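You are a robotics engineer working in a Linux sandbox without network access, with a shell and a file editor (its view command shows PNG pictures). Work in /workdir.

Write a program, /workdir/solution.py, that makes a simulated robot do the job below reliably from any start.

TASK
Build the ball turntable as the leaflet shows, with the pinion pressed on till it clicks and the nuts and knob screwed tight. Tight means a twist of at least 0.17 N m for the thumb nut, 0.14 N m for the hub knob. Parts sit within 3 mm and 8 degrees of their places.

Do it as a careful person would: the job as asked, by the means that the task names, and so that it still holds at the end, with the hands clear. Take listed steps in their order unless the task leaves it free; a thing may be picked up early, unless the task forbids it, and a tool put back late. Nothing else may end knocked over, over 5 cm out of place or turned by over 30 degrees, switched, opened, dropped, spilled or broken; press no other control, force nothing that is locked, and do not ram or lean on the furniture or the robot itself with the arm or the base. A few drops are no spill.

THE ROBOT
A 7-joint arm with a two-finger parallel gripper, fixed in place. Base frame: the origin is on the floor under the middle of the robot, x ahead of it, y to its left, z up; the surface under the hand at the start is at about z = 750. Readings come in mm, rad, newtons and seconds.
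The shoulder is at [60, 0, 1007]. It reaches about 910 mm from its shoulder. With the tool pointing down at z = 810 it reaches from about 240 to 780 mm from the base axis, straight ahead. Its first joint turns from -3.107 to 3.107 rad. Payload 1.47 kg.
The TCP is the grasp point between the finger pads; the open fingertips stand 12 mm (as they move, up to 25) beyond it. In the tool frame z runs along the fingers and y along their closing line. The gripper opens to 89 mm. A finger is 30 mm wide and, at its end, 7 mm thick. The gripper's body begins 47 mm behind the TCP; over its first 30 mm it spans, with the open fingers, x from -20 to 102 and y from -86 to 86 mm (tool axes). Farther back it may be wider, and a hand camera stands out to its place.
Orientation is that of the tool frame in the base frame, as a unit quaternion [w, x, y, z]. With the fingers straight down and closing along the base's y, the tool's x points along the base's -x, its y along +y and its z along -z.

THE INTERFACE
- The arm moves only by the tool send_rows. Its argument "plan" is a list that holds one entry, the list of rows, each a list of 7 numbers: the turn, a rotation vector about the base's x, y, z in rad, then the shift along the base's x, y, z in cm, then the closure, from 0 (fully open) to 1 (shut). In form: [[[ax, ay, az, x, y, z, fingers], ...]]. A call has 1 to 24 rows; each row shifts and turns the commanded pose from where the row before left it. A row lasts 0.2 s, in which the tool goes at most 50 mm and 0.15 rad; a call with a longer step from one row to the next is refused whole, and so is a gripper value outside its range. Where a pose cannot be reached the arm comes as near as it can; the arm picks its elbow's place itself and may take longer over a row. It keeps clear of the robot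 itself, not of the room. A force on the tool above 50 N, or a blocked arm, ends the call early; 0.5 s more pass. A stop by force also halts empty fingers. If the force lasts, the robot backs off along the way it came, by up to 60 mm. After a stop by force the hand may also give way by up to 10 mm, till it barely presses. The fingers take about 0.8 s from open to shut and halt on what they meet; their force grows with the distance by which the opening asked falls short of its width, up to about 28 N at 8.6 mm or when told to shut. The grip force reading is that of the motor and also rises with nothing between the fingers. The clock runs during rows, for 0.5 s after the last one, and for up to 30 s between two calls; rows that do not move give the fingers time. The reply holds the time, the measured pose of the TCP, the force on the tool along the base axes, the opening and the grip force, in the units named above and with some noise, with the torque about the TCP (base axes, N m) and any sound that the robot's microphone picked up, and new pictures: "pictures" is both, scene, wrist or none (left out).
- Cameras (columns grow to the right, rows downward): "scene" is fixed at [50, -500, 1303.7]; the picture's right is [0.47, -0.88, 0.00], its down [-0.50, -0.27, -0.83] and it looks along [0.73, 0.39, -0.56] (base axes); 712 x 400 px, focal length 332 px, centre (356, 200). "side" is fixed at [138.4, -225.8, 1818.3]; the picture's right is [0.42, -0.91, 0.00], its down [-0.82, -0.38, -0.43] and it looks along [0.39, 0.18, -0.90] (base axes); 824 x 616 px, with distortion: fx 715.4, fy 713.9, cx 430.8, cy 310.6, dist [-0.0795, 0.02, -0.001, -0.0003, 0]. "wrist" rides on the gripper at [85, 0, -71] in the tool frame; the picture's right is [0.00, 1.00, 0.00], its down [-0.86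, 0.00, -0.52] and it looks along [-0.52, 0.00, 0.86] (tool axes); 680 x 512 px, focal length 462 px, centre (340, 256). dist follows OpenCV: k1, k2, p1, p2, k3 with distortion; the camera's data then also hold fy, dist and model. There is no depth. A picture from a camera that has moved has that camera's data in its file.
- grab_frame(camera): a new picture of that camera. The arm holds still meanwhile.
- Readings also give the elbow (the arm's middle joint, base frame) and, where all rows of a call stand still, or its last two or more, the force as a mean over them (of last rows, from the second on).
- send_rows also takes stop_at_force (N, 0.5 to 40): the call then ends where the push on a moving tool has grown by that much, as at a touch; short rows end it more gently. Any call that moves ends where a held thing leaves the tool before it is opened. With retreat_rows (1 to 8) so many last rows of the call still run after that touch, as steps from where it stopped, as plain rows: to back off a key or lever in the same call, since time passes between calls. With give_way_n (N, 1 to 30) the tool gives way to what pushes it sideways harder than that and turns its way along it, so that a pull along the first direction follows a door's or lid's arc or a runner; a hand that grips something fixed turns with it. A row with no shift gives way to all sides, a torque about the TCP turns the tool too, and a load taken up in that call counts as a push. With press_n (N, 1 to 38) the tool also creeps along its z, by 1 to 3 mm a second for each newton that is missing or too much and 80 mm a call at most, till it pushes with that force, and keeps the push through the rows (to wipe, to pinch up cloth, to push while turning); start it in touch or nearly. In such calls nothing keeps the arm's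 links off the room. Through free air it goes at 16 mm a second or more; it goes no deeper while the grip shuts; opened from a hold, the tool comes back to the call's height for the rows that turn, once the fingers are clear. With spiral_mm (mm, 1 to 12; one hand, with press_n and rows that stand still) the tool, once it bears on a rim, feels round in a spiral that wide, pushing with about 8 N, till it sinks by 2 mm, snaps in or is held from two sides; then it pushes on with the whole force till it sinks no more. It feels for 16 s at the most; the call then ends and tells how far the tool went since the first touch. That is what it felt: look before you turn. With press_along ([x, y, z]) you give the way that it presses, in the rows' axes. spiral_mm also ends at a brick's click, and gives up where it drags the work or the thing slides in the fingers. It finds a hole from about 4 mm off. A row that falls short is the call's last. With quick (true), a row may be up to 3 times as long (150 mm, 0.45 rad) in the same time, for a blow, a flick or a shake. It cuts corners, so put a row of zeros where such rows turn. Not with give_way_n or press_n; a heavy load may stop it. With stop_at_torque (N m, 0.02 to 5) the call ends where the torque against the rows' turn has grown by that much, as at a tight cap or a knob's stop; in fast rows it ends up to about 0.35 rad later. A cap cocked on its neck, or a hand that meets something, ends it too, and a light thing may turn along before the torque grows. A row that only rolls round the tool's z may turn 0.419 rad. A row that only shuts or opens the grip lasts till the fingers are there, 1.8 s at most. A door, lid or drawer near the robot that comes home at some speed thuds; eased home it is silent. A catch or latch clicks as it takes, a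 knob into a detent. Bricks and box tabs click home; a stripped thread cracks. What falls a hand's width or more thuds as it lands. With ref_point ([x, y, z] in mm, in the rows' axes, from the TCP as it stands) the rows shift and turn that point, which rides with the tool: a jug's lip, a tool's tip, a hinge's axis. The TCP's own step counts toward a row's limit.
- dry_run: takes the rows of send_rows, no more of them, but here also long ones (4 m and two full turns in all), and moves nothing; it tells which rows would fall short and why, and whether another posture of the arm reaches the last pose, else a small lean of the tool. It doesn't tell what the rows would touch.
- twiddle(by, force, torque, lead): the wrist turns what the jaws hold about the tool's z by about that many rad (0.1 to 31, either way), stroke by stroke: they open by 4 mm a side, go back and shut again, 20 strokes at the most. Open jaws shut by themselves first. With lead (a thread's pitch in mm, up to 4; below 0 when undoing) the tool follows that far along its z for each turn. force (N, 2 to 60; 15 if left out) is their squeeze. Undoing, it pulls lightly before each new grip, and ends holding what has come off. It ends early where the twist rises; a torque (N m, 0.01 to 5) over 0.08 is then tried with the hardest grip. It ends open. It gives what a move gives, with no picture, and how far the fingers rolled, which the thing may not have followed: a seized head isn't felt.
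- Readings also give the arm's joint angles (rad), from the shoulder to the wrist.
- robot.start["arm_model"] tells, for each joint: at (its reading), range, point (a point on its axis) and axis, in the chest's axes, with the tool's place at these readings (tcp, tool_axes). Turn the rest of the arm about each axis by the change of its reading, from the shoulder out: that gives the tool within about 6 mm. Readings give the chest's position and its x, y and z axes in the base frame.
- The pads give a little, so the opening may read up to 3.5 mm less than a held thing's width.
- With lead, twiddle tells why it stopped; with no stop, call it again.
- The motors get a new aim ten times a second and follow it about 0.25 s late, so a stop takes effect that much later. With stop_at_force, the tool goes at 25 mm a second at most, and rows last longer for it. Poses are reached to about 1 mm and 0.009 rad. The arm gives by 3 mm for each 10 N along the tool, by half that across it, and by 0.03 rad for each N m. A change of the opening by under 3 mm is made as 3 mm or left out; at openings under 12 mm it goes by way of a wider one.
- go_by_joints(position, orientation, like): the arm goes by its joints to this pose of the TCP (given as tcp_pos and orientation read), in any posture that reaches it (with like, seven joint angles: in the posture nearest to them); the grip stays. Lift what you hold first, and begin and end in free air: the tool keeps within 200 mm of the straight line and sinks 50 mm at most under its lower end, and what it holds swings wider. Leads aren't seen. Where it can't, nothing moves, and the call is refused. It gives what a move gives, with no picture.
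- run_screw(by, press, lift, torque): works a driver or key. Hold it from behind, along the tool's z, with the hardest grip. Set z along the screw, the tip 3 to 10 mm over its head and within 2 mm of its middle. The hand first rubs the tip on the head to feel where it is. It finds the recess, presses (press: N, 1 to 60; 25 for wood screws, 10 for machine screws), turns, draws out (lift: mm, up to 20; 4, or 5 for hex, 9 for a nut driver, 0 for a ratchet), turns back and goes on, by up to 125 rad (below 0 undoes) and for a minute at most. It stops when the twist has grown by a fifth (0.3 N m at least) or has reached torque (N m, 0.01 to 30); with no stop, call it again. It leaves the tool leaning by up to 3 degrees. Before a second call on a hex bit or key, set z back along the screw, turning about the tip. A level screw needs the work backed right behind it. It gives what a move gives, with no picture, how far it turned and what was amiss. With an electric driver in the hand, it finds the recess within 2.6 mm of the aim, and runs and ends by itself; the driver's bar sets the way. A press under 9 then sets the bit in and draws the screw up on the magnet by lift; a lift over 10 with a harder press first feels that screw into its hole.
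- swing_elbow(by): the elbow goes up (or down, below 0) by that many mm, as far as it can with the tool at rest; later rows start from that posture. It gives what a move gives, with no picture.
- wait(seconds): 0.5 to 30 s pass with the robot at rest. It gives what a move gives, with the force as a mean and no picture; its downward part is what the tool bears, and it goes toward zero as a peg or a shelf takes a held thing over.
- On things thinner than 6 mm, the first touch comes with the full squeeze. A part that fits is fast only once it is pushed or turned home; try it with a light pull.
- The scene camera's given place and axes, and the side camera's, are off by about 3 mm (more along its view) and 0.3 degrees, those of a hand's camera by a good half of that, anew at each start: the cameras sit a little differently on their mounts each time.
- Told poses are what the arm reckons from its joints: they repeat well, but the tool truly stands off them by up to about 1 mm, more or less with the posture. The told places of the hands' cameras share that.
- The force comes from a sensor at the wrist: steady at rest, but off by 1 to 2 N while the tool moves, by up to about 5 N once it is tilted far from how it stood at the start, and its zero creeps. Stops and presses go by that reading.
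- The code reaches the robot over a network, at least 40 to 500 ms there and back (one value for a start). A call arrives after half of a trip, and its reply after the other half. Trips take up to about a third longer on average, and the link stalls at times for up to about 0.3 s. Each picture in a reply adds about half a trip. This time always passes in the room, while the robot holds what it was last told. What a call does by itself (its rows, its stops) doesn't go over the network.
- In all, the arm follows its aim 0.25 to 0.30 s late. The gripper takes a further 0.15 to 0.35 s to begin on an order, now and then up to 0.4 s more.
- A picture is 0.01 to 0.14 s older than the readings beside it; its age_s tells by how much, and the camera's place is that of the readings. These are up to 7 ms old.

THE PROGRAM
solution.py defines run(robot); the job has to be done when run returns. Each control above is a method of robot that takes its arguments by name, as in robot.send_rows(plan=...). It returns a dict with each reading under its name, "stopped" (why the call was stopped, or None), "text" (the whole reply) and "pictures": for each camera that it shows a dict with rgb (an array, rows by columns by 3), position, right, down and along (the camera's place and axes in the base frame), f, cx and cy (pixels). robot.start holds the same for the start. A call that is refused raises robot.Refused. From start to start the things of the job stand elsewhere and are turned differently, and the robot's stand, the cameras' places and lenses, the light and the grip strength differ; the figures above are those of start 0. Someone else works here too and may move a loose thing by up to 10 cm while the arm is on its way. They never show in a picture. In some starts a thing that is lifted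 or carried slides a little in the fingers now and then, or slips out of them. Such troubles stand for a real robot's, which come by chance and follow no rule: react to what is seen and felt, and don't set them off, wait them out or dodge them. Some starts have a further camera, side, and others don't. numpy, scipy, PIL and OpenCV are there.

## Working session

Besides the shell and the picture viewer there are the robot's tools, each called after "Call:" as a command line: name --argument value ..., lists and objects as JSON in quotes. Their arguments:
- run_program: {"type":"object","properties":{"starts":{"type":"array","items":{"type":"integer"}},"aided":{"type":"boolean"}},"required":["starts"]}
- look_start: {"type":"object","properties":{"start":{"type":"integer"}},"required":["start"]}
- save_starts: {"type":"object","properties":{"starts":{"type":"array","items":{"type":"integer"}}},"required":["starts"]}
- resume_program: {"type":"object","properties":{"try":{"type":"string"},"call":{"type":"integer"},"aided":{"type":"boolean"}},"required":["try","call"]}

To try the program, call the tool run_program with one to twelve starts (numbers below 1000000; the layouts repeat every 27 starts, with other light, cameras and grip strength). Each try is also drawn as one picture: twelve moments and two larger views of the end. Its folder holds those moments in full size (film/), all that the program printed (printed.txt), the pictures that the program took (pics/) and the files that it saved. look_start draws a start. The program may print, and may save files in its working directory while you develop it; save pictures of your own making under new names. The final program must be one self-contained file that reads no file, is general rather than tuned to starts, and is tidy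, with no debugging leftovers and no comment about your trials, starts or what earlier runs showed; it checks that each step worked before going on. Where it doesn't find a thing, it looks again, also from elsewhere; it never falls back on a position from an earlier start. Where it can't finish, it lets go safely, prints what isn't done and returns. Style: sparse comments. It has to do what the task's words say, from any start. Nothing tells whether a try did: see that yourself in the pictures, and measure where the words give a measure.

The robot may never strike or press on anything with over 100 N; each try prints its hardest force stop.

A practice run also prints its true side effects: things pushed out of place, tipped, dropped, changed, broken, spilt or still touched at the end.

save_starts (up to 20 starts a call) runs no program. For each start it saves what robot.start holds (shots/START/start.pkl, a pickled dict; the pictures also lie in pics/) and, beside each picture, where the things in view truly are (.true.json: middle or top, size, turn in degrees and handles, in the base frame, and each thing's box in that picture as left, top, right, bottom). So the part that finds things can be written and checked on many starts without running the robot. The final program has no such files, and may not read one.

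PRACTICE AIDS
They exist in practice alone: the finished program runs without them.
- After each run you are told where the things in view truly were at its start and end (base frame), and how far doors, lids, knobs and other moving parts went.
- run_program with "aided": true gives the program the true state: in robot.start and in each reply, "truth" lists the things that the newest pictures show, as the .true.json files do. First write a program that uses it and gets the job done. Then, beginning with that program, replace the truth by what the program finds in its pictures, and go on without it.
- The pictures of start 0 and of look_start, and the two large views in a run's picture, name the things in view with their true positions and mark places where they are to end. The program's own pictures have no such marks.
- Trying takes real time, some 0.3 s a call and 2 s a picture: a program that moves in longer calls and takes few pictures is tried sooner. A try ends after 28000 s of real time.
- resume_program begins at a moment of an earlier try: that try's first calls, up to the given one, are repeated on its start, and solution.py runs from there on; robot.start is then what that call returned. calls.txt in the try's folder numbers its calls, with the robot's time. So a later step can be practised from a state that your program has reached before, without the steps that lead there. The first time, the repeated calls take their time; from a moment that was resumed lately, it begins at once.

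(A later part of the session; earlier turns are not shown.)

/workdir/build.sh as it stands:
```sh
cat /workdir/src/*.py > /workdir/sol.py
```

```bash
cd /workdir && cp -r src src_v6 && cat mk.sh && sh mk.sh pure && wc -l solution.py && python lint.py; sed -n 1,420p solution.py
```

```text
cd /workdir; sh build.sh; if [ "$1" = pure ]; then cp sol.py solution.py; else cat sol.py devtail.py $1 > solution.py; fi; python3 -c "import solution"; wc -l sol.py
1700 sol.py
1700 solution.py
unused def run
unused def __call__
unused def __matmul__
"""Builds the ball turntable of the leaflet with one arm and its wrist camera.

Parts are found by colour and shape, then measured by fitting 3-D edge models
to the pictures. Lengths are in mm, angles in rad, forces in N.
"""
import collections
import functools
import itertools

import cv2
import numpy as np
from scipy.spatial.transform import Rotation

PI = np.pi
UP = np.array([0.0, 0.0, 1.0])
DOWN = np.diag([-1.0, 1.0, -1.0])
LENS_AXES = Rotation.from_rotvec([0, -0.5431, 0]).as_matrix() @ np.array(
    [[0.0, -1, 0], [1, 0, 0], [0, 0, 1]])


def vec(*values):
    return np.array(values, float)


def norm(v):
    return np.linalg.norm(v, axis=-1)


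def unit(v):
    return v / np.maximum(norm(v), 1e-9)[..., None]


def turn(rotvec):
    return Rotation.from_rotvec(rotvec).as_matrix()


def rotvec(R):
    return Rotation.from_matrix(R).as_rotvec()


def about_z(angle):
    return turn([0, 0, angle])


def leaning(axis):
    """The shortest turn that takes the vertical to this axis."""
    normal = np.cross(UP, unit(axis))
    return turn(unit(normal) * np.arctan2(norm(normal), unit(axis)[2]))


def wrap(angle, period=2 * PI):
    return (angle + period / 2) % period - period / 2


class Pose:
    def __init__(self, p=(0, 0, 0), R=None):
        self.p = np.array(p, float)
        self.R = np.eye(3) if R is None else np.array(R, float)

    def __call__(self, points):
        return np.asarray(points, float) @ self.R.T + self.p

    def __matmul__(self, other):
        return Pose(self(other.p), self.R @ other.R)

    def inv(self):
        return Pose(-self.p @ self.R, self.R.T)

    def nudged(self, d):
        """Shifted by d[:3] and turned by d[3:] about its own origin."""
        return Pose(self.p + d[:3], turn(d[3:]) @ self.R)

    def turned(self, R, about):
        """Turned by R, in the outer axes, about a point given in its own."""
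        return Pose(self(about) - R @ self.R @ about, R @ self.R)

    @property
    def yaw(self):
        return np.arctan2(self.R[1, 0] - self.R[0, 1], self.R[0, 0] + self.R[1, 1])

    @property
    def tilt(self):
        return np.arccos(np.clip(self.R[2, 2], -1, 1))


def spun(yaw):
    return Pose(R=about_z(yaw))


def raised(pose, by):
    return Pose(pose.p + by * UP, pose.R)


def backed(pose, by):
    return Pose(pose((0, 0, -by)), pose.R)


def grid(radius, step):
    ticks = np.arange(-(radius // step), radius // step + 1) * step
    cells = np.stack(np.meshgrid(ticks, ticks, 0), -1).reshape(-1, 3)
    return cells[norm(cells) <= radius + 1e-6]


LENS = Pose((85, 0, -71), LENS_AXES)


# ---------------------------------------------------------------- edge models

class Shape:
    """Edges that a part shows, and the solids that hide what lies behind it.

    The side of a shiny one shows streaks as well as its outline.
    """

    def __init__(self, shiny=False):
        self.points = np.zeros((0, 3))
        self.tangents = np.zeros((0, 3))
        self.cones = []
        self.boxes = []
        self.outlines = []
        self.ball = None
        self.under = None
        self.shiny = shiny
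        self.toothless = None

    def edges(self, points, tangents):
        self.points = np.vstack([self.points, points])
        self.tangents = np.vstack([self.tangents, unit(tangents)])
        return self

    def ring(self, r, z, at=(0, 0)):
        a = np.linspace(0, 2 * PI, int(np.clip(5 * r, 20, 120)), endpoint=False)
        c, s = np.cos(a), np.sin(a)
        return self.edges(np.c_[at[0] + r * c, at[1] + r * s, z + 0 * a], np.c_[-s, c, 0 * a])

    def line(self, a, b, step=2.0):
        a, b = vec(*a), vec(*b)
        n = max(1, int(norm(b - a) / step))
        t = (np.arange(n)[:, None] + 0.5) / n
        return self.edges(a + t * (b - a), np.tile(b - a, (n, 1)))

    def path(self, corners, z, step=2.0, closed=True):
        corners = list(corners)
        for a, b in zip(corners, corners[1:] + corners[:1] * closed):
            self.line((*a, z), (*b, z), step)
        return self

    def cone(self, r0, z0, z1, r1=None, at=(0, 0), outline=True):
        cone = (at[0], at[1], z0, z1, r0, r0 if r1 is None else r1)
        self.cones.append(cone)
        if outline:
            self.outlines.append(cone)
        return self

    def box(self, low, high):
        self.boxes.append((vec(*low), vec(*high)))
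        return self

    def gear(self, teeth, tip, root, z0, z1):
        pitch = 2 * PI / teeth
        for k in range(teeth):
            corners = [(r * np.cos((k + a) * pitch), r * np.sin((k + a) * pitch)) for r, a in
                       ((root, -0.3), (tip, -0.13), (tip, 0.13), (root, 0.3), (root, 0.7))]
            self.path(corners, z1, closed=False)
        self.toothless = (self.toothless or Shape()).ring((tip + root) / 2, z1)
        return self.cone(tip - 0.5, z0, z1, outline=False)

    def below(self, under):
        """Adds edges that count only when the part is seen from its side or from below."""
        self.under = under
        return self

    def seen_from(self, eye):
        """Edge points and tangents, with the outlines of the round solids."""
        shown = [self, self.under] if self.under and unit(eye)[2] < 0.4 else [self]
        points, tangents = [s.points for s in shown], [s.tangents for s in shown]
        if self.ball:
            to_eye = eye - self.ball * UP
            lift = self.ball ** 2 / norm(to_eye)
            rim = Shape().ring(np.sqrt(self.ball ** 2 - lift ** 2), lift)
            R = leaning(to_eye)
            return rim.points @ R.T + self.ball * UP, rim.tangents @ R.T
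        for x, y, z0, z1, r0, r1 in sum((s.outlines for s in shown), []):
            d = eye[:2] - (x, y)
            reach = (r0 + (r1 - r0) * (eye[2] - z0) / (z1 - z0)) / max(norm(d), 1e-6)
            if abs(reach) > 0.9:
                continue
            n = max(2, int((z1 - z0) / 1.5))
            t = (np.arange(n)[:, None] + 0.5) / n
            sides = vec(-1, -0.18, 0.18, 1) if self.shiny and unit(eye)[2] < 0.5 else vec(-1, 1)
            for a in np.arctan2(d[1], d[0]) + np.arccos(reach) * sides:
                low = vec(x + r0 * np.cos(a), y + r0 * np.sin(a), z0)
                high = vec(x + r1 * np.cos(a), y + r1 * np.sin(a), z1)
                points.append(low + t * (high - low))
                tangents.append(np.tile(unit(high - low), (n, 1)))
        return np.vstack(points), np.vstack(tangents)

    def contains(self, P, margin):
        inside = np.zeros(P.shape[:-1], bool)
        z = P[..., 2]
        for x, y, z0, z1, r0, r1 in self.cones:
            r = r0 + (r1 - r0) * np.clip((z - z0) / (z1 - z0), 0, 1) + margin
            inside |= ((z > z0 - margin) & (z < z1 + margin)
                       & ((P[..., 0] - x) ** 2 + (P[..., 1] - y) ** 2 < r * r))
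        for low, high in self.boxes:
            inside |= np.all((P > low - margin) & (P < high + margin), axis=-1)
        return inside

    def surface(self, step=3.0):
        """Points spread over the solids' faces."""
        def ticks(a, b):
            return np.linspace(a, b, 2 + int(abs(b - a) / step))

        out = []
        for x, y, z0, z1, r0, r1 in self.cones:
            levels = [(r0 + (r1 - r0) * (z - z0) / (z1 - z0), z) for z in ticks(z0, z1)]
            ends = [(r, z) for rim, z in ((r0, z0), (r1, z1)) for r in ticks(0, rim)[:-1]]
            for r, z in levels + ends:
                a = ticks(0, 2 * PI * r) / max(r, 1e-6)
                out.append(np.c_[x + r * np.cos(a), y + r * np.sin(a), z + 0 * a])
        for low, high in self.boxes:
            P = np.stack(np.meshgrid(*map(ticks, low, high)), -1).reshape(-1, 3)
            out.append(P[np.any(P == high, axis=1) | np.any(P == low, axis=1)])
        return np.vstack(out)

    def hides(self, points, eye, margin):
        steps = np.r_[np.arange(1.0, 12, 1.0), np.arange(12.0, 160, 2.0)]
        rays = points[:, None] + steps[:, None] * unit(eye - points)[:, None]
        return self.contains(rays, margin).any(axis=1)


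# ---------------------------------------------------------------- the kit
# Each part has its origin in the middle of its underside, z up.

TABLE, MAT, PLATE = 750.0, 756.0, 768.0
TIGHT = 0.25  # N m, with a margin over what nuts and knob need
AXLE, STUDS, CRADLE = (0.0, -46.45), ((-42.0, 0.0), (42.0, 0.0)), (0.0, 34.5)
BOSSES = [(46.3 * np.cos(a), 46.3 * np.sin(a)) for a in np.arange(3) * 2 * PI / 3]


def base_shape():
    """The origin is on the plate's top, under the idler pin."""
    shape = Shape().path([(-56.6, -100), (56.6, -100), (56.6, 87.2), (-56.6, 87.2)], 0, 4)
    for half in (24.45, 21.7):
        near, far = CRADLE[1] - half, CRADLE[1] + half
        shape.path([(10.8, far), (half, far), (half, near), (-half, near), (-half, far),
                    (-10.8, far)], 7.4, closed=False)
    for side, at in zip((-1, 1), STUDS):
        shape.box((side * 23.1 - 1.3, 10.1, 0), (side * 23.1 + 1.3, 58.9, 7.4))
        shape.cone(2.8, 0, 55, at=at)
    shape.ring(5.8, 27.3).cone(5.8, 0, 27.3).cone(2.86, 27.3, 51)
    shape.ring(8.8, 28, AXLE).cone(8.8, 0, 28, at=AXLE).cone(3.82, 28, 97, at=AXLE)
    return shape.box((-56.6, -100, -12), (56.6, 87.2, 0))


def motor_shape():
    a, b = 20.95, 17.4
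    shape = Shape().path([(a, -b), (a, b), (b, a), (-b, a), (-a, b), (-a, -b), (-b, -a), (b, -a)],
                         22.9)
    for x in (-15.5, 15.5):
        shape.ring(1.32, 22.9, (x, 15.5)).ring(1.32, 22.9, (x, -15.5))
    for side, z in itertools.product((-a, a), (7.05, 15.75)):
        shape.line((-16, side, z), (16, side, z), 4).line((side, -16, z), (side, 16, z), 4)
    shape.ring(10.95, 24.8).cone(10.95, 22.9, 24.8, outline=False)
    shape.cone(2.5, 24.8, 37, outline=False).box((-8, a, 1), (8, 27.8, 7))
    return shape.box((-a, -b, 0), (a, b, 22.9)).box((-b, -a, 0), (b, a, 22.9))


def connector_shape():
    shape = Shape().path([(-8, 21.5), (-8, 27.8), (8, 27.8), (8, 21.5)], 7, 0.7, closed=False)
    for x in (-8, 8):
        shape.line((x, 27.8, 0.7), (x, 27.8, 7), 0.7)
    return shape.line((-8, 27.8, 0.7), (8, 27.8, 0.7), 0.7).box((-8, 21, 0.7), (8, 27.8, 7))


def pinion_shape():
    shape = Shape(shiny=True).gear(14, 11.85, 8.97, 0, 12).ring(2.55, 12)
    return shape.below(Shape().gear(14, 11.85, 8.97, 0, 0).ring(2.55, 0).cone(11.5, 0, 12))


def tube_shape():
    shape = Shape(shiny=True).ring(5.9, 46).ring(3.23, 46).cone(5.9, 0, 46)
    return shape.below(Shape().ring(5.9, 0).ring(3.23, 0))


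def bridge_shape():
    shape = Shape().box((-52.9, -11.9, 0), (52.9, 11.9, 5)).ring(3.41, 5)
    for side, at in zip((-1, 1), STUDS):
        shape.line((-47, side * 11.92, 5), (47, side * 11.92, 5))
        shape.line((side * 52.9, -6, 5), (side * 52.9, 6, 5)).ring(3.41, 5, at)
    return shape


def knurled_shape(r, collar, top, bore):
    shape = Shape().ring(r, top).ring(r, collar).cone(r, collar, top).ring(bore, 0)
    return shape.cone(7, 0, collar, outline=False).below(Shape().ring(7, 0))


def platter_shape():
    shape = Shape().ring(66, 5.7).cone(66, 0, 5.7, outline=False)
    for at in BOSSES:
        shape.ring(15.57, 8.75, at).cone(15.57, 5.7, 8.75, at=at, outline=False)
    return shape.ring(11.85, 20).ring(4.16, 20).cone(11.85, 5.7, 20)


def ball_shape():
    shape = Shape()
    shape.ball = 20.0
    profile = [(20 * np.sin(a), 20 - 20 * np.cos(a)) for a in np.linspace(0, PI, 7)]
    for (r0, z0), (r1, z1) in zip(profile, profile[1:]):
        shape.cone(r0, z0, z1, r1)
    return shape


# Colours as ranges of hue (degrees, from -60), saturation and value. Brass glares from above.
BLUE = [((198, 0.42, 0.15), (230, 1, 1))]
ORANGE = [((15, 0.6, 0.2), (36, 1, 1))]
RED = [((-14, 0.5, 0.12), (14, 1, 1))]
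SEAL = [((-20, 0.2, 0.2), (18, 1, 1))]
YELLOW = [((38, 0.5, 0.25), (62, 1, 1))]
BRASS = [((28, 0.27, 0.08), (72, 1, 1)), ((25, 0.03, 0.86), (130, 1, 1))]
BLACK = [((-60, 0, 0), (300, 0.25, 0.38))]
GREY = [((-60, 0, 0.2), (300, 0.2, 0.9))]
PALE = [((-60, 0, 0.3), (300, 0.3, 1))]


class Kind:
    """A sort of part.

    The pads bear on it, width apart, between the heights of grip and stay over ledge. Its edges
    repeat so often in a turn; it can be gripped from so many sides (0: any). Tipped over, it
    comes to rest at one of the tilts; if it flips, either end may be up.
    """

    def __init__(self, name, shape, colour, width=0, grip=None, ledge=-5, repeats=0, sides=0,
                 offsets=(0,), tilts=(), flips=False, share=0.8, shut=0):
        self.name, self.shape, self.colour, self.share = name, shape, colour, share
        self.width, self.grip, self.ledge, self.offsets = width, grip, ledge, offsets
        self.shut = shut
        self.repeats, self.sides, self.tilts, self.flips = repeats, sides, (0, *tilts), flips
        self.cloud = shape.surface()
        self.height = self.cloud[:, 2].max()
        self.radius = norm(self.cloud[:, :2]).max()
        self.middle = UP * self.height / 2

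    def span(self, hold):
        """How far apart the pads are with the part so held."""
        return self.height if abs(hold.R[1, 2]) > 0.7 else self.width

    def resting(self, tilt):
        """Its pose on a floor at z = 0."""
        pose = Pose(R=turn((0, tilt, 0)))
        return Pose(-pose(self.middle) * (1, 1, 0) - UP * pose(self.cloud)[:, 2].min(), pose.R)


BASE = Kind("base", base_shape(), GREY, repeats=1, share=0.5)
BEARING = Kind("bearing", Shape().ring(10.9, 7).ring(9.35, 7).ring(5.87, 7).ring(4.14, 7)
               .cone(10.9, 0, 7), SEAL, 21.8, (-0.6, 7), flips=True, share=0.3)
MOTOR = Kind("motor", motor_shape(), PALE, 41.9, (9.5, 22.9), 9, repeats=4, sides=4)
DOUBLE_GEAR = Kind("double gear", Shape().gear(32, 25.4, 22.4, 0, 6).gear(14, 11.9, 9, 6, 18)
                   .ring(3.13, 18), PALE, 20, (7.5, 18), 7.2, repeats=32)
PINION = Kind("pinion", pinion_shape(), BRASS, 20, (1.5, 12), repeats=14, tilts=[PI / 2],
              flips=True)
BIG_GEAR = Kind("big gear", Shape().gear(48, 37.4, 34.5, 0, 8).ring(9.9, 37).ring(4.14, 37)
                .cone(9.9, 8, 37), ORANGE, 19.8, (19, 37), 10, repeats=48)
TUBE = Kind("spacer tube", tube_shape(), PALE, 11.8, (33, 46), tilts=[PI / 2], flips=True,
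            share=0.5)
BRIDGE = Kind("bridge", bridge_shape(), BLUE, 23.8, (-1, 5), repeats=2, sides=2,
              offsets=(-26, 26), flips=True, share=0.6)
NUT = Kind("thumb nut", knurled_shape(12.23, 4.2, 13, 3.13).ring(3.13, 13), BRASS, 24.5, (3, 13),
           tilts=[PI / 2, PI])
PLATTER = Kind("platter", platter_shape(), BLUE, 23.7, (11, 20), 10.5, repeats=3)
KNOB = Kind("knob", knurled_shape(12.9, 6.8, 17.2, 3.4), BLACK, 25.8, (5, 17),
            tilts=[PI / 2, 0.86, PI])
STAND = Kind("ball stand", Shape().ring(14.6, 30).ring(8.92, 30).ring(18.5, 0).ring(16, 0)
             .cone(18.5, 0, 30, 14.6), RED, 33, (14, 30), tilts=[1.7, PI])
BALL = Kind("ball", ball_shape(), YELLOW, 40, (10, 20), shut=30)
CONNECTOR = connector_shape()


class Thing:
    def __init__(self, kind, pose, merit):
        self.kind, self.pose, self.merit = kind, pose, merit
        self.placed = False

    @property
    def middle(self):
        return self.pose(self.kind.middle)


# --------------------------------------------------------------------- vision

def sample(image, uv):
    flat = np.ascontiguousarray(uv, np.float32).reshape(-1, 2)
    count = len(flat)
    grid = np.vstack([flat, np.zeros((1024 - count % 1024, 2), np.float32)]).reshape(-1, 1024, 2)
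    out = cv2.remap(image, grid, None, cv2.INTER_LINEAR, borderMode=cv2.BORDER_REPLICATE)
    return out.reshape(grid.shape[0] * 1024, -1)[:count].reshape(uv.shape[:-1] + image.shape[2:])


def edge_field(rgb):
    """Each pixel's edge direction, as cosine and sine of twice its angle, faded where weak."""
    gx, gy = (cv2.Sobel(rgb, -1, *d, ksize=3) / 8 for d in ((1, 0), (0, 1)))
    field = np.dstack([(gx * gx - gy * gy).sum(axis=2), (2 * gx * gy).sum(axis=2)])
    return field / (norm(field) + 8 * np.sqrt(norm(field)) + 1e-6)[..., None]


def doubled(normals):
    nx, ny = normals.T
    return np.c_[nx * nx - ny * ny, 2 * nx * ny]


def fingertip(gap):
    """How far the fingertips stand beyond the TCP."""
    return np.sqrt(55.0 ** 2 - (gap / 2 - 9) ** 2) - 29.5


class View:
    """A wrist picture together with the poses of camera and tool."""
```

```bash
cd /workdir && sed -n 420,900p solution.py
```

```text
    def __init__(self, reply, lens):
        picture = reply["pictures"]["wrist"]
        self.f, self.centre = picture["f"], vec(picture["cx"], picture["cy"]) - 0.5
        u, _, v = np.linalg.svd(np.array([picture[k] for k in ("right", "down", "along")]).T)
        self.tool = Pose(reply["tcp_pos"], u @ v @ LENS_AXES.T)
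        self.gap = reply["finger_gap"]
        self.rgb = cv2.GaussianBlur(picture["rgb"].astype(np.float32), (0, 0), 0.7)
        self.size = vec(*self.rgb.shape[1::-1])
        self.hsv = cv2.cvtColor(self.rgb / 255, cv2.COLOR_RGB2HSV)
        self.hsv[..., 0] = (self.hsv[..., 0] + 60) % 360 - 60
        self.calibrate(lens)

    def calibrate(self, lens):
        self.camera = self.tool @ lens
        self.eye = self.camera.p
        self.free = np.ones(self.rgb.shape[:2], np.uint8)
        tip = fingertip(self.gap) - 1.85
        for side in (-1, 1):
            corners = [(x * wide, side * (self.gap / 2 + y), tip - back) for x in (-1, 1)
                       for back, wide, thick in ((-0.5, 16, 7.6), (37, 16, 14), (53, 17, 34))
                       for y in (-0.3, thick)]
            self.blank(self.free, self.tool(corners))
        inner = cv2.erode(self.free, np.ones((3, 3), np.uint8), borderValue=0)
        self.field = edge_field(self.rgb) * inner[..., None]

    def blank(self, mask, corners):
        uv = np.clip(self.project(corners), -20000, 20000)
        cv2.fillConvexPoly(mask, cv2.convexHull(np.int32(uv.round())), 0)

    def coloured(self, colour):
        return np.max([cv2.inRange(self.hsv, vec(*a), vec(*b)) for a, b in colour], axis=0) // 255

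    def project(self, points):
        q = (points - self.camera.p) @ self.camera.R
        return self.centre + self.f * q[..., :2] / np.maximum(q[..., 2:], 1e-3)

    def on_plane(self, uv, z):
        uv = np.asarray(uv, float)
        ray = np.concatenate([(uv - self.centre) / self.f, np.ones_like(uv[..., :1])], -1)
        ray = ray @ self.camera.R.T
        return self.eye + ray * ((z - self.eye[2]) / ray[..., 2:])

    def shows(self, uv):
        inside = np.all((uv > 4) & (uv < self.size - 4), axis=-1)
        return inside & (sample(self.free, uv) > 0)

    def normals(self, points, tangents):
        along = unit(self.project(points + 0.1 * tangents) - self.project(points))
        return np.c_[-along[:, 1], along[:, 0]]

    def visible(self, shape, pose, others, most=1000):
        """The edge points of the shape (own frame) that nothing hides."""
        eye = pose.inv()(self.eye)
        points, tangents = shape.seen_from(eye)
        points, tangents = (a[::1 + len(a) // most] for a in (points, tangents))
        keep = self.shows(self.project(pose(points))) & ~shape.hides(points, eye, -0.25)
        for other, where in others:
            back = where.inv()
            keep[keep] = ~other.hides(back(pose(points[keep])), back(self.eye), 0.4)
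        return points[keep], tangents[keep]

    def find_edges(self, uv, normals, reach):
        """Offset (pixels, along the normals) and strength of the best edge near each point."""
        s = np.arange(-np.ceil(reach) - 1.5, np.ceil(reach) + 1.6, 0.5)
        along = np.c_[normals[:, 1], -normals[:, 0]]
        line = uv[:, None] + s[:, None] * normals[:, None]
        profile = sum(sample(self.rgb, line + k * along[:, None]) for k in (-1, 0, 1)) / 3
        slope, s = norm(profile[:, 2:] - profile[:, :-2]), s[1:-1]
        peak = (slope[:, 1:-1] >= slope[:, :-2]) & (slope[:, 1:-1] > slope[:, 2:])
        merit = peak * np.sqrt(slope[:, 1:-1]) * np.exp(-0.5 * (s[1:-1] / (0.7 * reach)) ** 2)
        k, row = merit.argmax(axis=1) + 1, np.arange(len(uv))
        a, b, c = slope[row, k - 1], slope[row, k], slope[row, k + 1]
        offset = s[k] + 0.25 * np.clip((a - c) / np.minimum(a - 2 * b + c, -1e-6), -1, 1)
        return offset, b * peak[row, k - 1]


def finger_edges(gap):
    shape, tip, y = Shape(), fingertip(gap) - 1.85, gap / 2 + 0.09
    for k in (-1, 1):
        shape.line((-11, k * y, tip - 0.11), (11, k * y, tip - 0.11), 1.5)
        shape.line((-14.74, k * y, tip - 3), (-14.74, k * y, tip - 22), 1.3)
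        shape.line((15.83, k * (y + 6.88), tip - 2), (15.83, k * (y + 6.88), tip - 14), 0.9)
        shape.line((14.83, k * (y + 3), tip), (14.83, k * (y + 6), tip), 0.5)
    return shape


def lens_from_fingers(views):
    """The camera's true seat on the hand, from where the fingers show in its pictures."""
    view, shape = views[0], finger_edges(views[0].gap)
    field = cv2.GaussianBlur(np.mean([edge_field(v.rgb) for v in views], axis=0), (0, 0), 1.5)
    shifts = np.vstack([grid(10, 0.8) + z * UP for z in np.arange(-13, 13, 0.8)])
    expected = doubled(view.normals(view.tool(shape.points), shape.tangents @ view.tool.R.T))
    seen = sample(field, view.project(view.tool(shape.points - shifts[:, None])))
    lens = Pose(LENS.p + shifts[(seen * expected).sum(axis=(1, 2)).argmax()], LENS.R)
    stiffness = 2 / np.square([1.5] * 3 + [0.002] * 3)
    for reach in (6, 4, 3, 2, 2):
        H = np.diag(stiffness)
        g = -stiffness * np.r_[lens.p - LENS.p, rotvec(lens.R @ LENS.R.T)]
        for view in views:
            shape = finger_edges(view.gap)
            points, shots = view.tool(shape.points), []
            for d in np.vstack([1e-3 * np.eye(6), np.zeros(6)]):
                view.camera = view.tool @ lens.nudged(d)
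                shots.append(view.project(points))
            uv, normals = shots.pop(), view.normals(points, shape.tangents @ view.tool.R.T)
            offset, strength = view.find_edges(uv, normals, reach)
            J = ((np.array(shots) - uv) * normals).sum(axis=2).T / 1e-3
            weight = np.clip((strength - 5) / 30, 0, 1) / (1 + (offset / max(0.5, reach / 3)) ** 2)
            weight *= (uv[:, 1] < view.size[1] - 5) / len(views)
            H, g = H + J.T @ (J * weight[:, None]), g + J.T @ (weight * offset)
        lens = lens.nudged(np.linalg.solve(H, g))
    return lens


Fit = collections.namedtuple("Fit", "pose support count")


def scan(shape, poses, views, shifts=np.zeros((1, 3)), others=()):
    """Of these poses, each moved by each shift, the one whose edges match best, and its merit.

    Edges along and across the part's main direction both have to match.
    """
    best = (poses[0], -1.0)
    for pose in poses:
        totals, counts = np.zeros((len(shifts), 2)), np.zeros(2)
        for view in views:
            points, tangents = view.visible(shape, pose, others, 200)
            if len(points):
                expected = doubled(view.normals(pose(points), tangents @ pose.R.T))
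                seen = sample(view.field, view.project(pose(points) + shifts[:, None]))
                along = expected @ expected.mean(axis=0) > 0
                totals += (seen * expected).sum(axis=2) @ np.c_[along, ~along]
                counts += along.sum(), (~along).sum()
        merits = np.sort(totals / (counts + 5), axis=1) @ (0.7, 0.3)
        if merits.max() > best[1]:
            best = (Pose(pose.p + shifts[merits.argmax()], pose.R), merits.max())
    return best


def fit(shape, prior, views, sigma, others=(), in_hand=False, reaches=(4, 3, 2, 1.5, 1.5)):
    """Least-squares pose from edges; sigma tells how far it may stray from the prior."""
    pose, stiffness = prior, 2.0 / np.square(sigma)
    for reach in reaches:
        stray = np.r_[pose.p - prior.p, rotvec(pose.R @ prior.R.T)]
        H, g, hits, count = np.diag(stiffness), -stiffness * stray, 0, 0
        for view in views:
            frame = view.tool if in_hand else Pose()
            where = frame @ pose
            points, tangents = view.visible(shape, where, others)
            if not len(points):
                continue
            uv = view.project(where(points))
            normals = view.normals(where(points), tangents @ where.R.T)
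            offset, strength = view.find_edges(uv, normals, reach)
            J = np.array([((view.project((frame @ pose.nudged(d))(points)) - uv) * normals).sum(1)
                          for d in 1e-3 * np.eye(6)]).T / 1e-3
            weight = np.clip((strength - 2) / 12, 0, 1) / (1 + (offset / max(0.5, reach / 3)) ** 2)
            H, g = H + J.T @ (J * weight[:, None]), g + J.T @ (weight * offset)
            hits, count = hits + np.sum((strength > 4) & (abs(offset) < 0.9)), count + len(points)
        pose = pose.nudged(np.linalg.solve(H, g))
    return Fit(pose, hits / max(count, 1), count)


# ------------------------------------------------------------------------ arm

SHOULDER = vec(60, 0, 1007)
OPEN = 88.9


def hand(p, yaw, lean=(0, 0, 0)):
    """Tool pose: fingers down, turned by yaw, then leant by a rotation vector."""
    return Pose(p, turn(lean) @ about_z(yaw) @ DOWN)


def yaw_and_lean(pose):
    axis = np.cross(UP, -pose.R[:, 2])
    lean = unit(axis) * np.arctan2(norm(axis), -pose.R[2, 2])
    return Pose(R=turn(-lean) @ pose.R @ DOWN).yaw, lean


def azimuth(p):
    return np.arctan2(p[1], p[0] - SHOULDER[0])


def wrist_point(pose, forearm=None):
    """Where the forearm ends, from the shoulder."""
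    along = pose.R[:, 2]
    flange = pose.p - 247 * along - SHOULDER
    forearm = flange if forearm is None else forearm
    return flange - 76 * unit(forearm - (forearm @ along) * along)


def wrist_joints(pose):
    """The forearm's roll, the wrist's bend and the hand's roll, with the elbow up."""
    along, forearm = pose.R[:, 2], None
    for _ in range(3):
        wrist = wrist_point(pose, forearm)
        reach, out = np.clip(norm(wrist), 60, 648), unit(wrist * (1, 1, 0))
        dip = (np.arccos((351 ** 2 + reach ** 2 - 298 ** 2) / (2 * 351 * reach)) + 0.22
               - np.arcsin(unit(wrist)[2]))
        forearm = np.cos(dip) * out - np.sin(dip) * UP
    side, under = vec(-out[1], out[0], 0), -np.sin(dip) * out - np.cos(dip) * UP
    x, y, z = forearm @ pose.R
    return np.arctan2(along @ side, along @ under), np.arctan2(np.hypot(x, y), z), np.arctan2(-y, x)


def spare_reach(pose):
    return 630 - norm(wrist_point(pose))


def within_reach(pose):
    while spare_reach(pose) < 0:
        pose = Pose(pose.p - 3 * unit((pose.p - SHOULDER) * (1, 1, 0)), pose.R)
    return pose


def between(start, goal, step):
    """Poses from after start up to goal, turning the way round that the wrist allows."""
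    (yaw0, lean0), (yaw1, lean1) = yaw_and_lean(start), yaw_and_lean(goal)
    spin = wrap(yaw1 - yaw0)
    if abs(spin) > 0.3 or norm(goal.p - start.p) > 100:
        before, after = (azimuth(p.p) - sum(wrist_joints(p)[::2]) for p in (start, goal))
        spin += 2 * PI * round((after - before - spin) / (2 * PI))
    count = int(np.ceil(max(norm(goal.p - start.p) / step,
                            (abs(spin) + norm(lean1 - lean0)) / 0.145, 1)))
    return [hand(start.p + t * (goal.p - start.p), yaw0 + t * spin, lean0 + t * (lean1 - lean0))
            for t in np.arange(1, count + 1) / count]


def camera_at(eye, target):
    """The tool pose that has the camera at eye, looking at target."""
    R = hand(eye, -PI / 2).R
    now, wanted = R @ LENS.R[:, 2], unit(vec(*target) - eye)
    axis = np.cross(now, wanted)
    R = turn(unit(axis) * np.arctan2(norm(axis), now @ wanted)) @ R
    return Pose(eye - R @ LENS.p, R)


class Arm:
    """Keeps track of the commanded pose, so that goals can be given outright."""

    def __init__(self, robot):
        self.robot = robot
        self.open_to(robot.start["finger_gap"])
        self.heard = ""
        self.note(robot.start)

    def note(self, reply, resync=True, arrived=True):
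        self.reply = reply
        w, x, y, z = reply["orientation"]
        self.pose = Pose(reply["tcp_pos"], Rotation.from_quat([x, y, z, w]).as_matrix())
        self.gap = reply["finger_gap"]
        self.stopped = reply["stopped"] or ""
        self.heard += str(reply.get("heard") or "")
        if resync or self.stopped or arrived and norm(self.pose.p - self.aim.p) > 6:
            self.aim = self.pose

    def send(self, rows, picture=False, **options):
        for k in range(0, len(rows), 24):
            plan = [[[float(v) for v in row] for row in rows[k:k + 24]]]
            last = k + 24 >= len(rows)
            if picture and last:
                options["pictures"] = "wrist"
            self.note(self.robot.send_rows(plan=plan, **options), "press_n" in options, last)
            if self.stopped:
                break
        return self.reply

    def still(self, count):
        return [[0, 0, 0, 0, 0, 0, self.closure]] * count

    def rows_to(self, goal, step):
        rows = []
        for pose in between(self.aim, goal, step):
            rows.append([*rotvec(pose.R @ self.aim.R.T), *(pose.p - self.aim.p) / 10, self.closure])
            self.aim = pose
        return rows

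    def move(self, *goals, step=48.0, rest=0, **options):
        rows = [row for goal in goals for row in self.rows_to(goal, step)]
        return self.send(rows + self.still(rest), **options)

    def settle(self, goal, within):
        """The joints move in steps, so each fresh approach lands a little differently."""
        bias = np.zeros(3)
        for k in range(7):
            aim = Pose(goal.p + bias, goal.R)
            self.move(*[raised(aim, 5 + k % 3)] * (k > 0), aim)
            miss = (goal.p - self.pose.p) * (1, 1, 0)
            if self.stopped or norm(miss) < within + 0.03 * k:
                break
            bias += 0.4 * miss

    def lower(self, by, step, force):
        """Straight down; tells whether a touch came first."""
        goal = raised(self.aim, self.pose.p[2] - by - self.aim.p[2])
        self.move(goal, step=step, stop_at_force=force)
        return bool(self.stopped)

    def press(self, force, rows, **options):
        self.send(self.still(rows), press_n=force, press_along=[0, 0, -1], **options)

    def open_to(self, gap):
        """Sets the opening for the rows to come."""
        self.closure = float(np.clip(1 - gap / OPEN, 0, 1))

    def grip(self, gap):
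        self.open_to(gap)
        self.send(self.still(2))
        if self.stopped:
            self.send(self.still(3))

    def twiddle(self, **options):
        """Turns what the jaws hold, then rolls the open hand back from its joint's end."""
        self.note(self.robot.twiddle(**options))
        self.open_to(self.gap)
        why, wrist = self.stopped, self.reply["joint angles"][6]
        self.send([[0, 0, 0.14 * np.sign(wrist), 0, 0, 0, self.closure]]
                  * int((abs(wrist) - 2.1) / 0.14))
        self.aim = Pose(self.aim.p, self.pose.R)
        return why

    @property
    def awry(self):
        """Whether the elbow has wandered aside or the wrist has folded over."""
        _, pitch, swing, _, roll, bend, _ = self.reply["joint angles"]
        return abs(swing) > 1.3 or abs(swing * pitch) > 0.6 or abs(roll) > 2.1 or bend < 0

    def straighten(self):
        """Rises, and takes up the posture with the elbow up."""
        self.aim = self.pose
        self.move(within_reach(raised(self.aim, max(1050 - self.aim.p[2], 0))), step=25)
        around = azimuth(self.aim.p)
        self.by_joints(hand(SHOULDER + about_z(around) @ (450, 0, 50), around - 2))

    def by_joints(self, goal):
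        """Where the way is refused, the elbow is lifted first and poses near by are tried."""
        x, y, z, w = Rotation.from_matrix(goal.R).as_quat().tolist()
        for farther in (0, 0, -70, 70):
            aim = Pose(goal.p + farther * unit((goal.p - SHOULDER) * (1, 1, 0)), goal.R)
            like = vec(azimuth(aim.p), 0.2, 0, 1.7, *wrist_joints(aim))
            try:
                return self.note(self.robot.go_by_joints(
                    position=aim.p.tolist(), orientation=[w, x, y, z], like=like.tolist()))
            except self.robot.Refused:
                self.note(self.robot.swing_elbow(by=300))


# ------------------------------------------------------------ finding the parts

WORKSPACE = (230, 860), (-580, 620)
# In the base's frame: the mat and its rings for the balls; the corners of leaflet, bin and wall.
MAT_CORNERS = vec(-122, -358), vec(147, 320)
RINGS = [(-88, y, -11) for y in (-156.5, -227, -297.5)]
LEAFLET = [(x, y, z - 18) for y in (-270, 280) for x, z in ((155, 0), (300, 255), (330, 0))]
PLATE_BOX = list(itertools.product((-58, 58), (-102, 89), (-12, 8)))
BIN = list(itertools.product((-135, 185), (-640, -428), (-18, 64)))
WALL = list(itertools.product((-400, 420), (-850, -650), (-18,)))


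def hiders(things, kind, pose):
    return [(t.kind.shape, t.pose) for t in things
            if norm((t.pose.p - pose.p)[:2]) < t.kind.radius + kind.radius + 60]


def overlap(a, b):
    small, large = sorted((a, b), key=lambda thing: thing.kind.radius)
    points = small.pose(small.kind.cloud[::5])
    return max(large.kind.shape.contains(large.pose.inv()(points + dz * UP), 1).mean()
               for dz in (-20, -10, 0, 10)) > 0.12


def showing(views, point):
    return [view for view in views if view.shows(view.project(point[None]))[0]]


def colour_share(kind, pose, views, others):
    """How much of the part's upper side has its colour, against what is usual."""
    points = kind.cloud[::1 + len(kind.cloud) // 400]
    points = pose(points[~kind.shape.hides(points, 1e4 * pose.R[2], 0.2)])
    shares = [0.0]
    for view in views:
        seen = view.shows(view.project(points))
        for shape, where in others:
            seen &= ~shape.hides(where.inv()(points), where.inv()(view.eye), 0)
        if seen.mean() > 0.3:
            shares.append(sample(view.coloured(kind.colour), view.project(points[seen])).mean())
    return min(max(shares) / kind.share, 1.0)


def turnings(kind, pose, step, about):
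    """The pose at all those turns about the vertical that show other edges."""
    repeats, reach = kind.repeats, kind.radius
    if 0.6 < pose.tilt < PI - 0.3:
        repeats, reach = 1 + kind.flips, max(kind.radius, kind.height / 2)
    count = int(np.ceil(2 * PI * reach / repeats / step / 1.5)) if repeats else 1
    return [pose.turned(about_z(2 * PI * k / count / max(repeats, 1)), about)
            for k in range(count)]


def tooth_turns(kind, pose):
    steps = np.arange(4) * PI / 2 / kind.repeats if kind.shape.toothless else [0]
    return [pose @ spun(a) for a in steps]


def judged(kind, pose, views, others):
    edges = scan(kind.shape, [pose], views, others=others)[1]
    return Thing(kind, pose, edges * colour_share(kind, pose, views, others) ** 2)


def refine(kind, pose, views, others):
    """The thing as it fits best near this pose: resting level, unless it is plainly tilted."""
    def fitted(start, slack, handicap):
        sigma = (3, 3, 2, slack, slack, 0.1)
        pose = fit(kind.shape, start, views, sigma, others, reaches=(5, 4, 3, 2, 1.5, 1.5)).pose
        thing = judged(kind, pose, views, others)
        thing.merit -= handicap
        return thing

    rest = min(kind.tilts + (PI,) * kind.flips, key=lambda tilt: abs(tilt - pose.tilt))
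    top = UP * kind.shape.points[:, 2].mean() if rest == 0 and kind is not BALL else kind.middle
    level = pose.turned(turn(unit(np.cross(UP, pose.R[:, 2])) * (rest - pose.tilt)), top)
    found = [fitted(level, 0.004, 0)]
    if kind is BALL or kind is TUBE and rest != PI / 2:
        return found[0]
    found.append(fitted(pose if abs(rest - pose.tilt) > 0.03 else found[0].pose, 0.1, 0.015))
    enough = 0.7 if abs(found[-1].pose.tilt - rest) > 0.08 else 0.45
    if 0.05 < found[-1].merit < enough and rest in (0, PI) and kind.radius < 40:
        poses = [p.turned(turn(tilt * about_z(a)[0]), top) for p in tooth_turns(kind, level)
                 for tilt in (0.2, 0.4, 0.6) for a in np.arange(8) * PI / 4]
        tilted, _ = scan(kind.shape, poses, views[-1:], grid(4, 1), others)
        found.append(fitted(tilted, 0.1, 0.03))
    return max(found, key=lambda thing: thing.merit)


def locate(kind, poses, views, others):
    """The thing near one of these poses: found in the first view, then by its depth in all."""
    pose, _ = scan(kind.shape, poses, views[:1], grid(12, 0.75), others)
    if len(views) > 1:
        depths = np.arange(-7, 7.1)[:, None] * unit(views[0].eye - pose(kind.middle))
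        shifts = np.vstack([grid(3.5, 0.7) + depth for depth in depths])
        pose, _ = scan(kind.shape, tooth_turns(kind, pose), views, shifts, others)
    thing = refine(kind, pose, views, others)
    if kind is MOTOR:
        thing.pose = facing(thing.pose, views)
    if kind in (NUT, KNOB) and thing.pose.tilt > 2.4:  # only its collar tells that it's inverted
        collar = scan(kind.shape.under, [thing.pose], views, grid(0.7, 0.35))[1]
        thing.merit *= np.clip(collar / 0.13, 0, 2)
    return thing


def facing(motor, views):
    """The motor's pose turned so that its connector is where the pictures show one."""
    def evidence(pose, view):
        shown = len(view.visible(CONNECTOR, pose, body)[0]) / len(CONNECTOR.points)
        return scan(CONNECTOR, [pose], [view], grid(1, 0.5), body)[1] - 0.25 * shown

    body = [(Shape().box((-21, -21, 0), (21, 21, 23)), motor)]
    poses = [motor @ spun(k * PI / 2) for k in range(4)]
    return max(poses, key=lambda pose: sum(evidence(pose, view) for view in views))


def glimpses(kind, tilt, view, ground, ignored):
    """Rough poses resting at that height, with merits, from a top-down warp of the picture."""
    step = np.clip(kind.radius / 12, 1.5 if kind.repeats else 1, 3)
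    blurred = kind.shape.toothless
    rest, shape = kind.resting(0 if blurred else tilt), blurred or kind.shape
    points, tangents = shape.seen_from(1e4 * rest.R[2])
    shown = ~shape.hides(points, 1e4 * rest.R[2], -0.25)
    level = np.percentile(rest(points[shown])[:, 2], 55, method="nearest")
    shown &= abs(rest(points)[:, 2] - level) < 8

    corners = view.on_plane(view.size * [(0, 0), (0, 1), (1, 0), (1, 1)], ground + level)
    xs, ys = (np.arange(max(corners[:, k].min(), low), min(corners[:, k].max(), high), step)
              for k, (low, high) in enumerate(WORKSPACE))
    uv = view.project(np.stack(np.meshgrid(xs, ys, ground + level), -1)[:, :, 0])
    usable = cv2.erode(view.free, np.ones((5, 5), np.uint8), borderValue=0)
    for hull in ignored:
        view.blank(usable, hull)
    usable = np.float32(sample(usable, uv))
```

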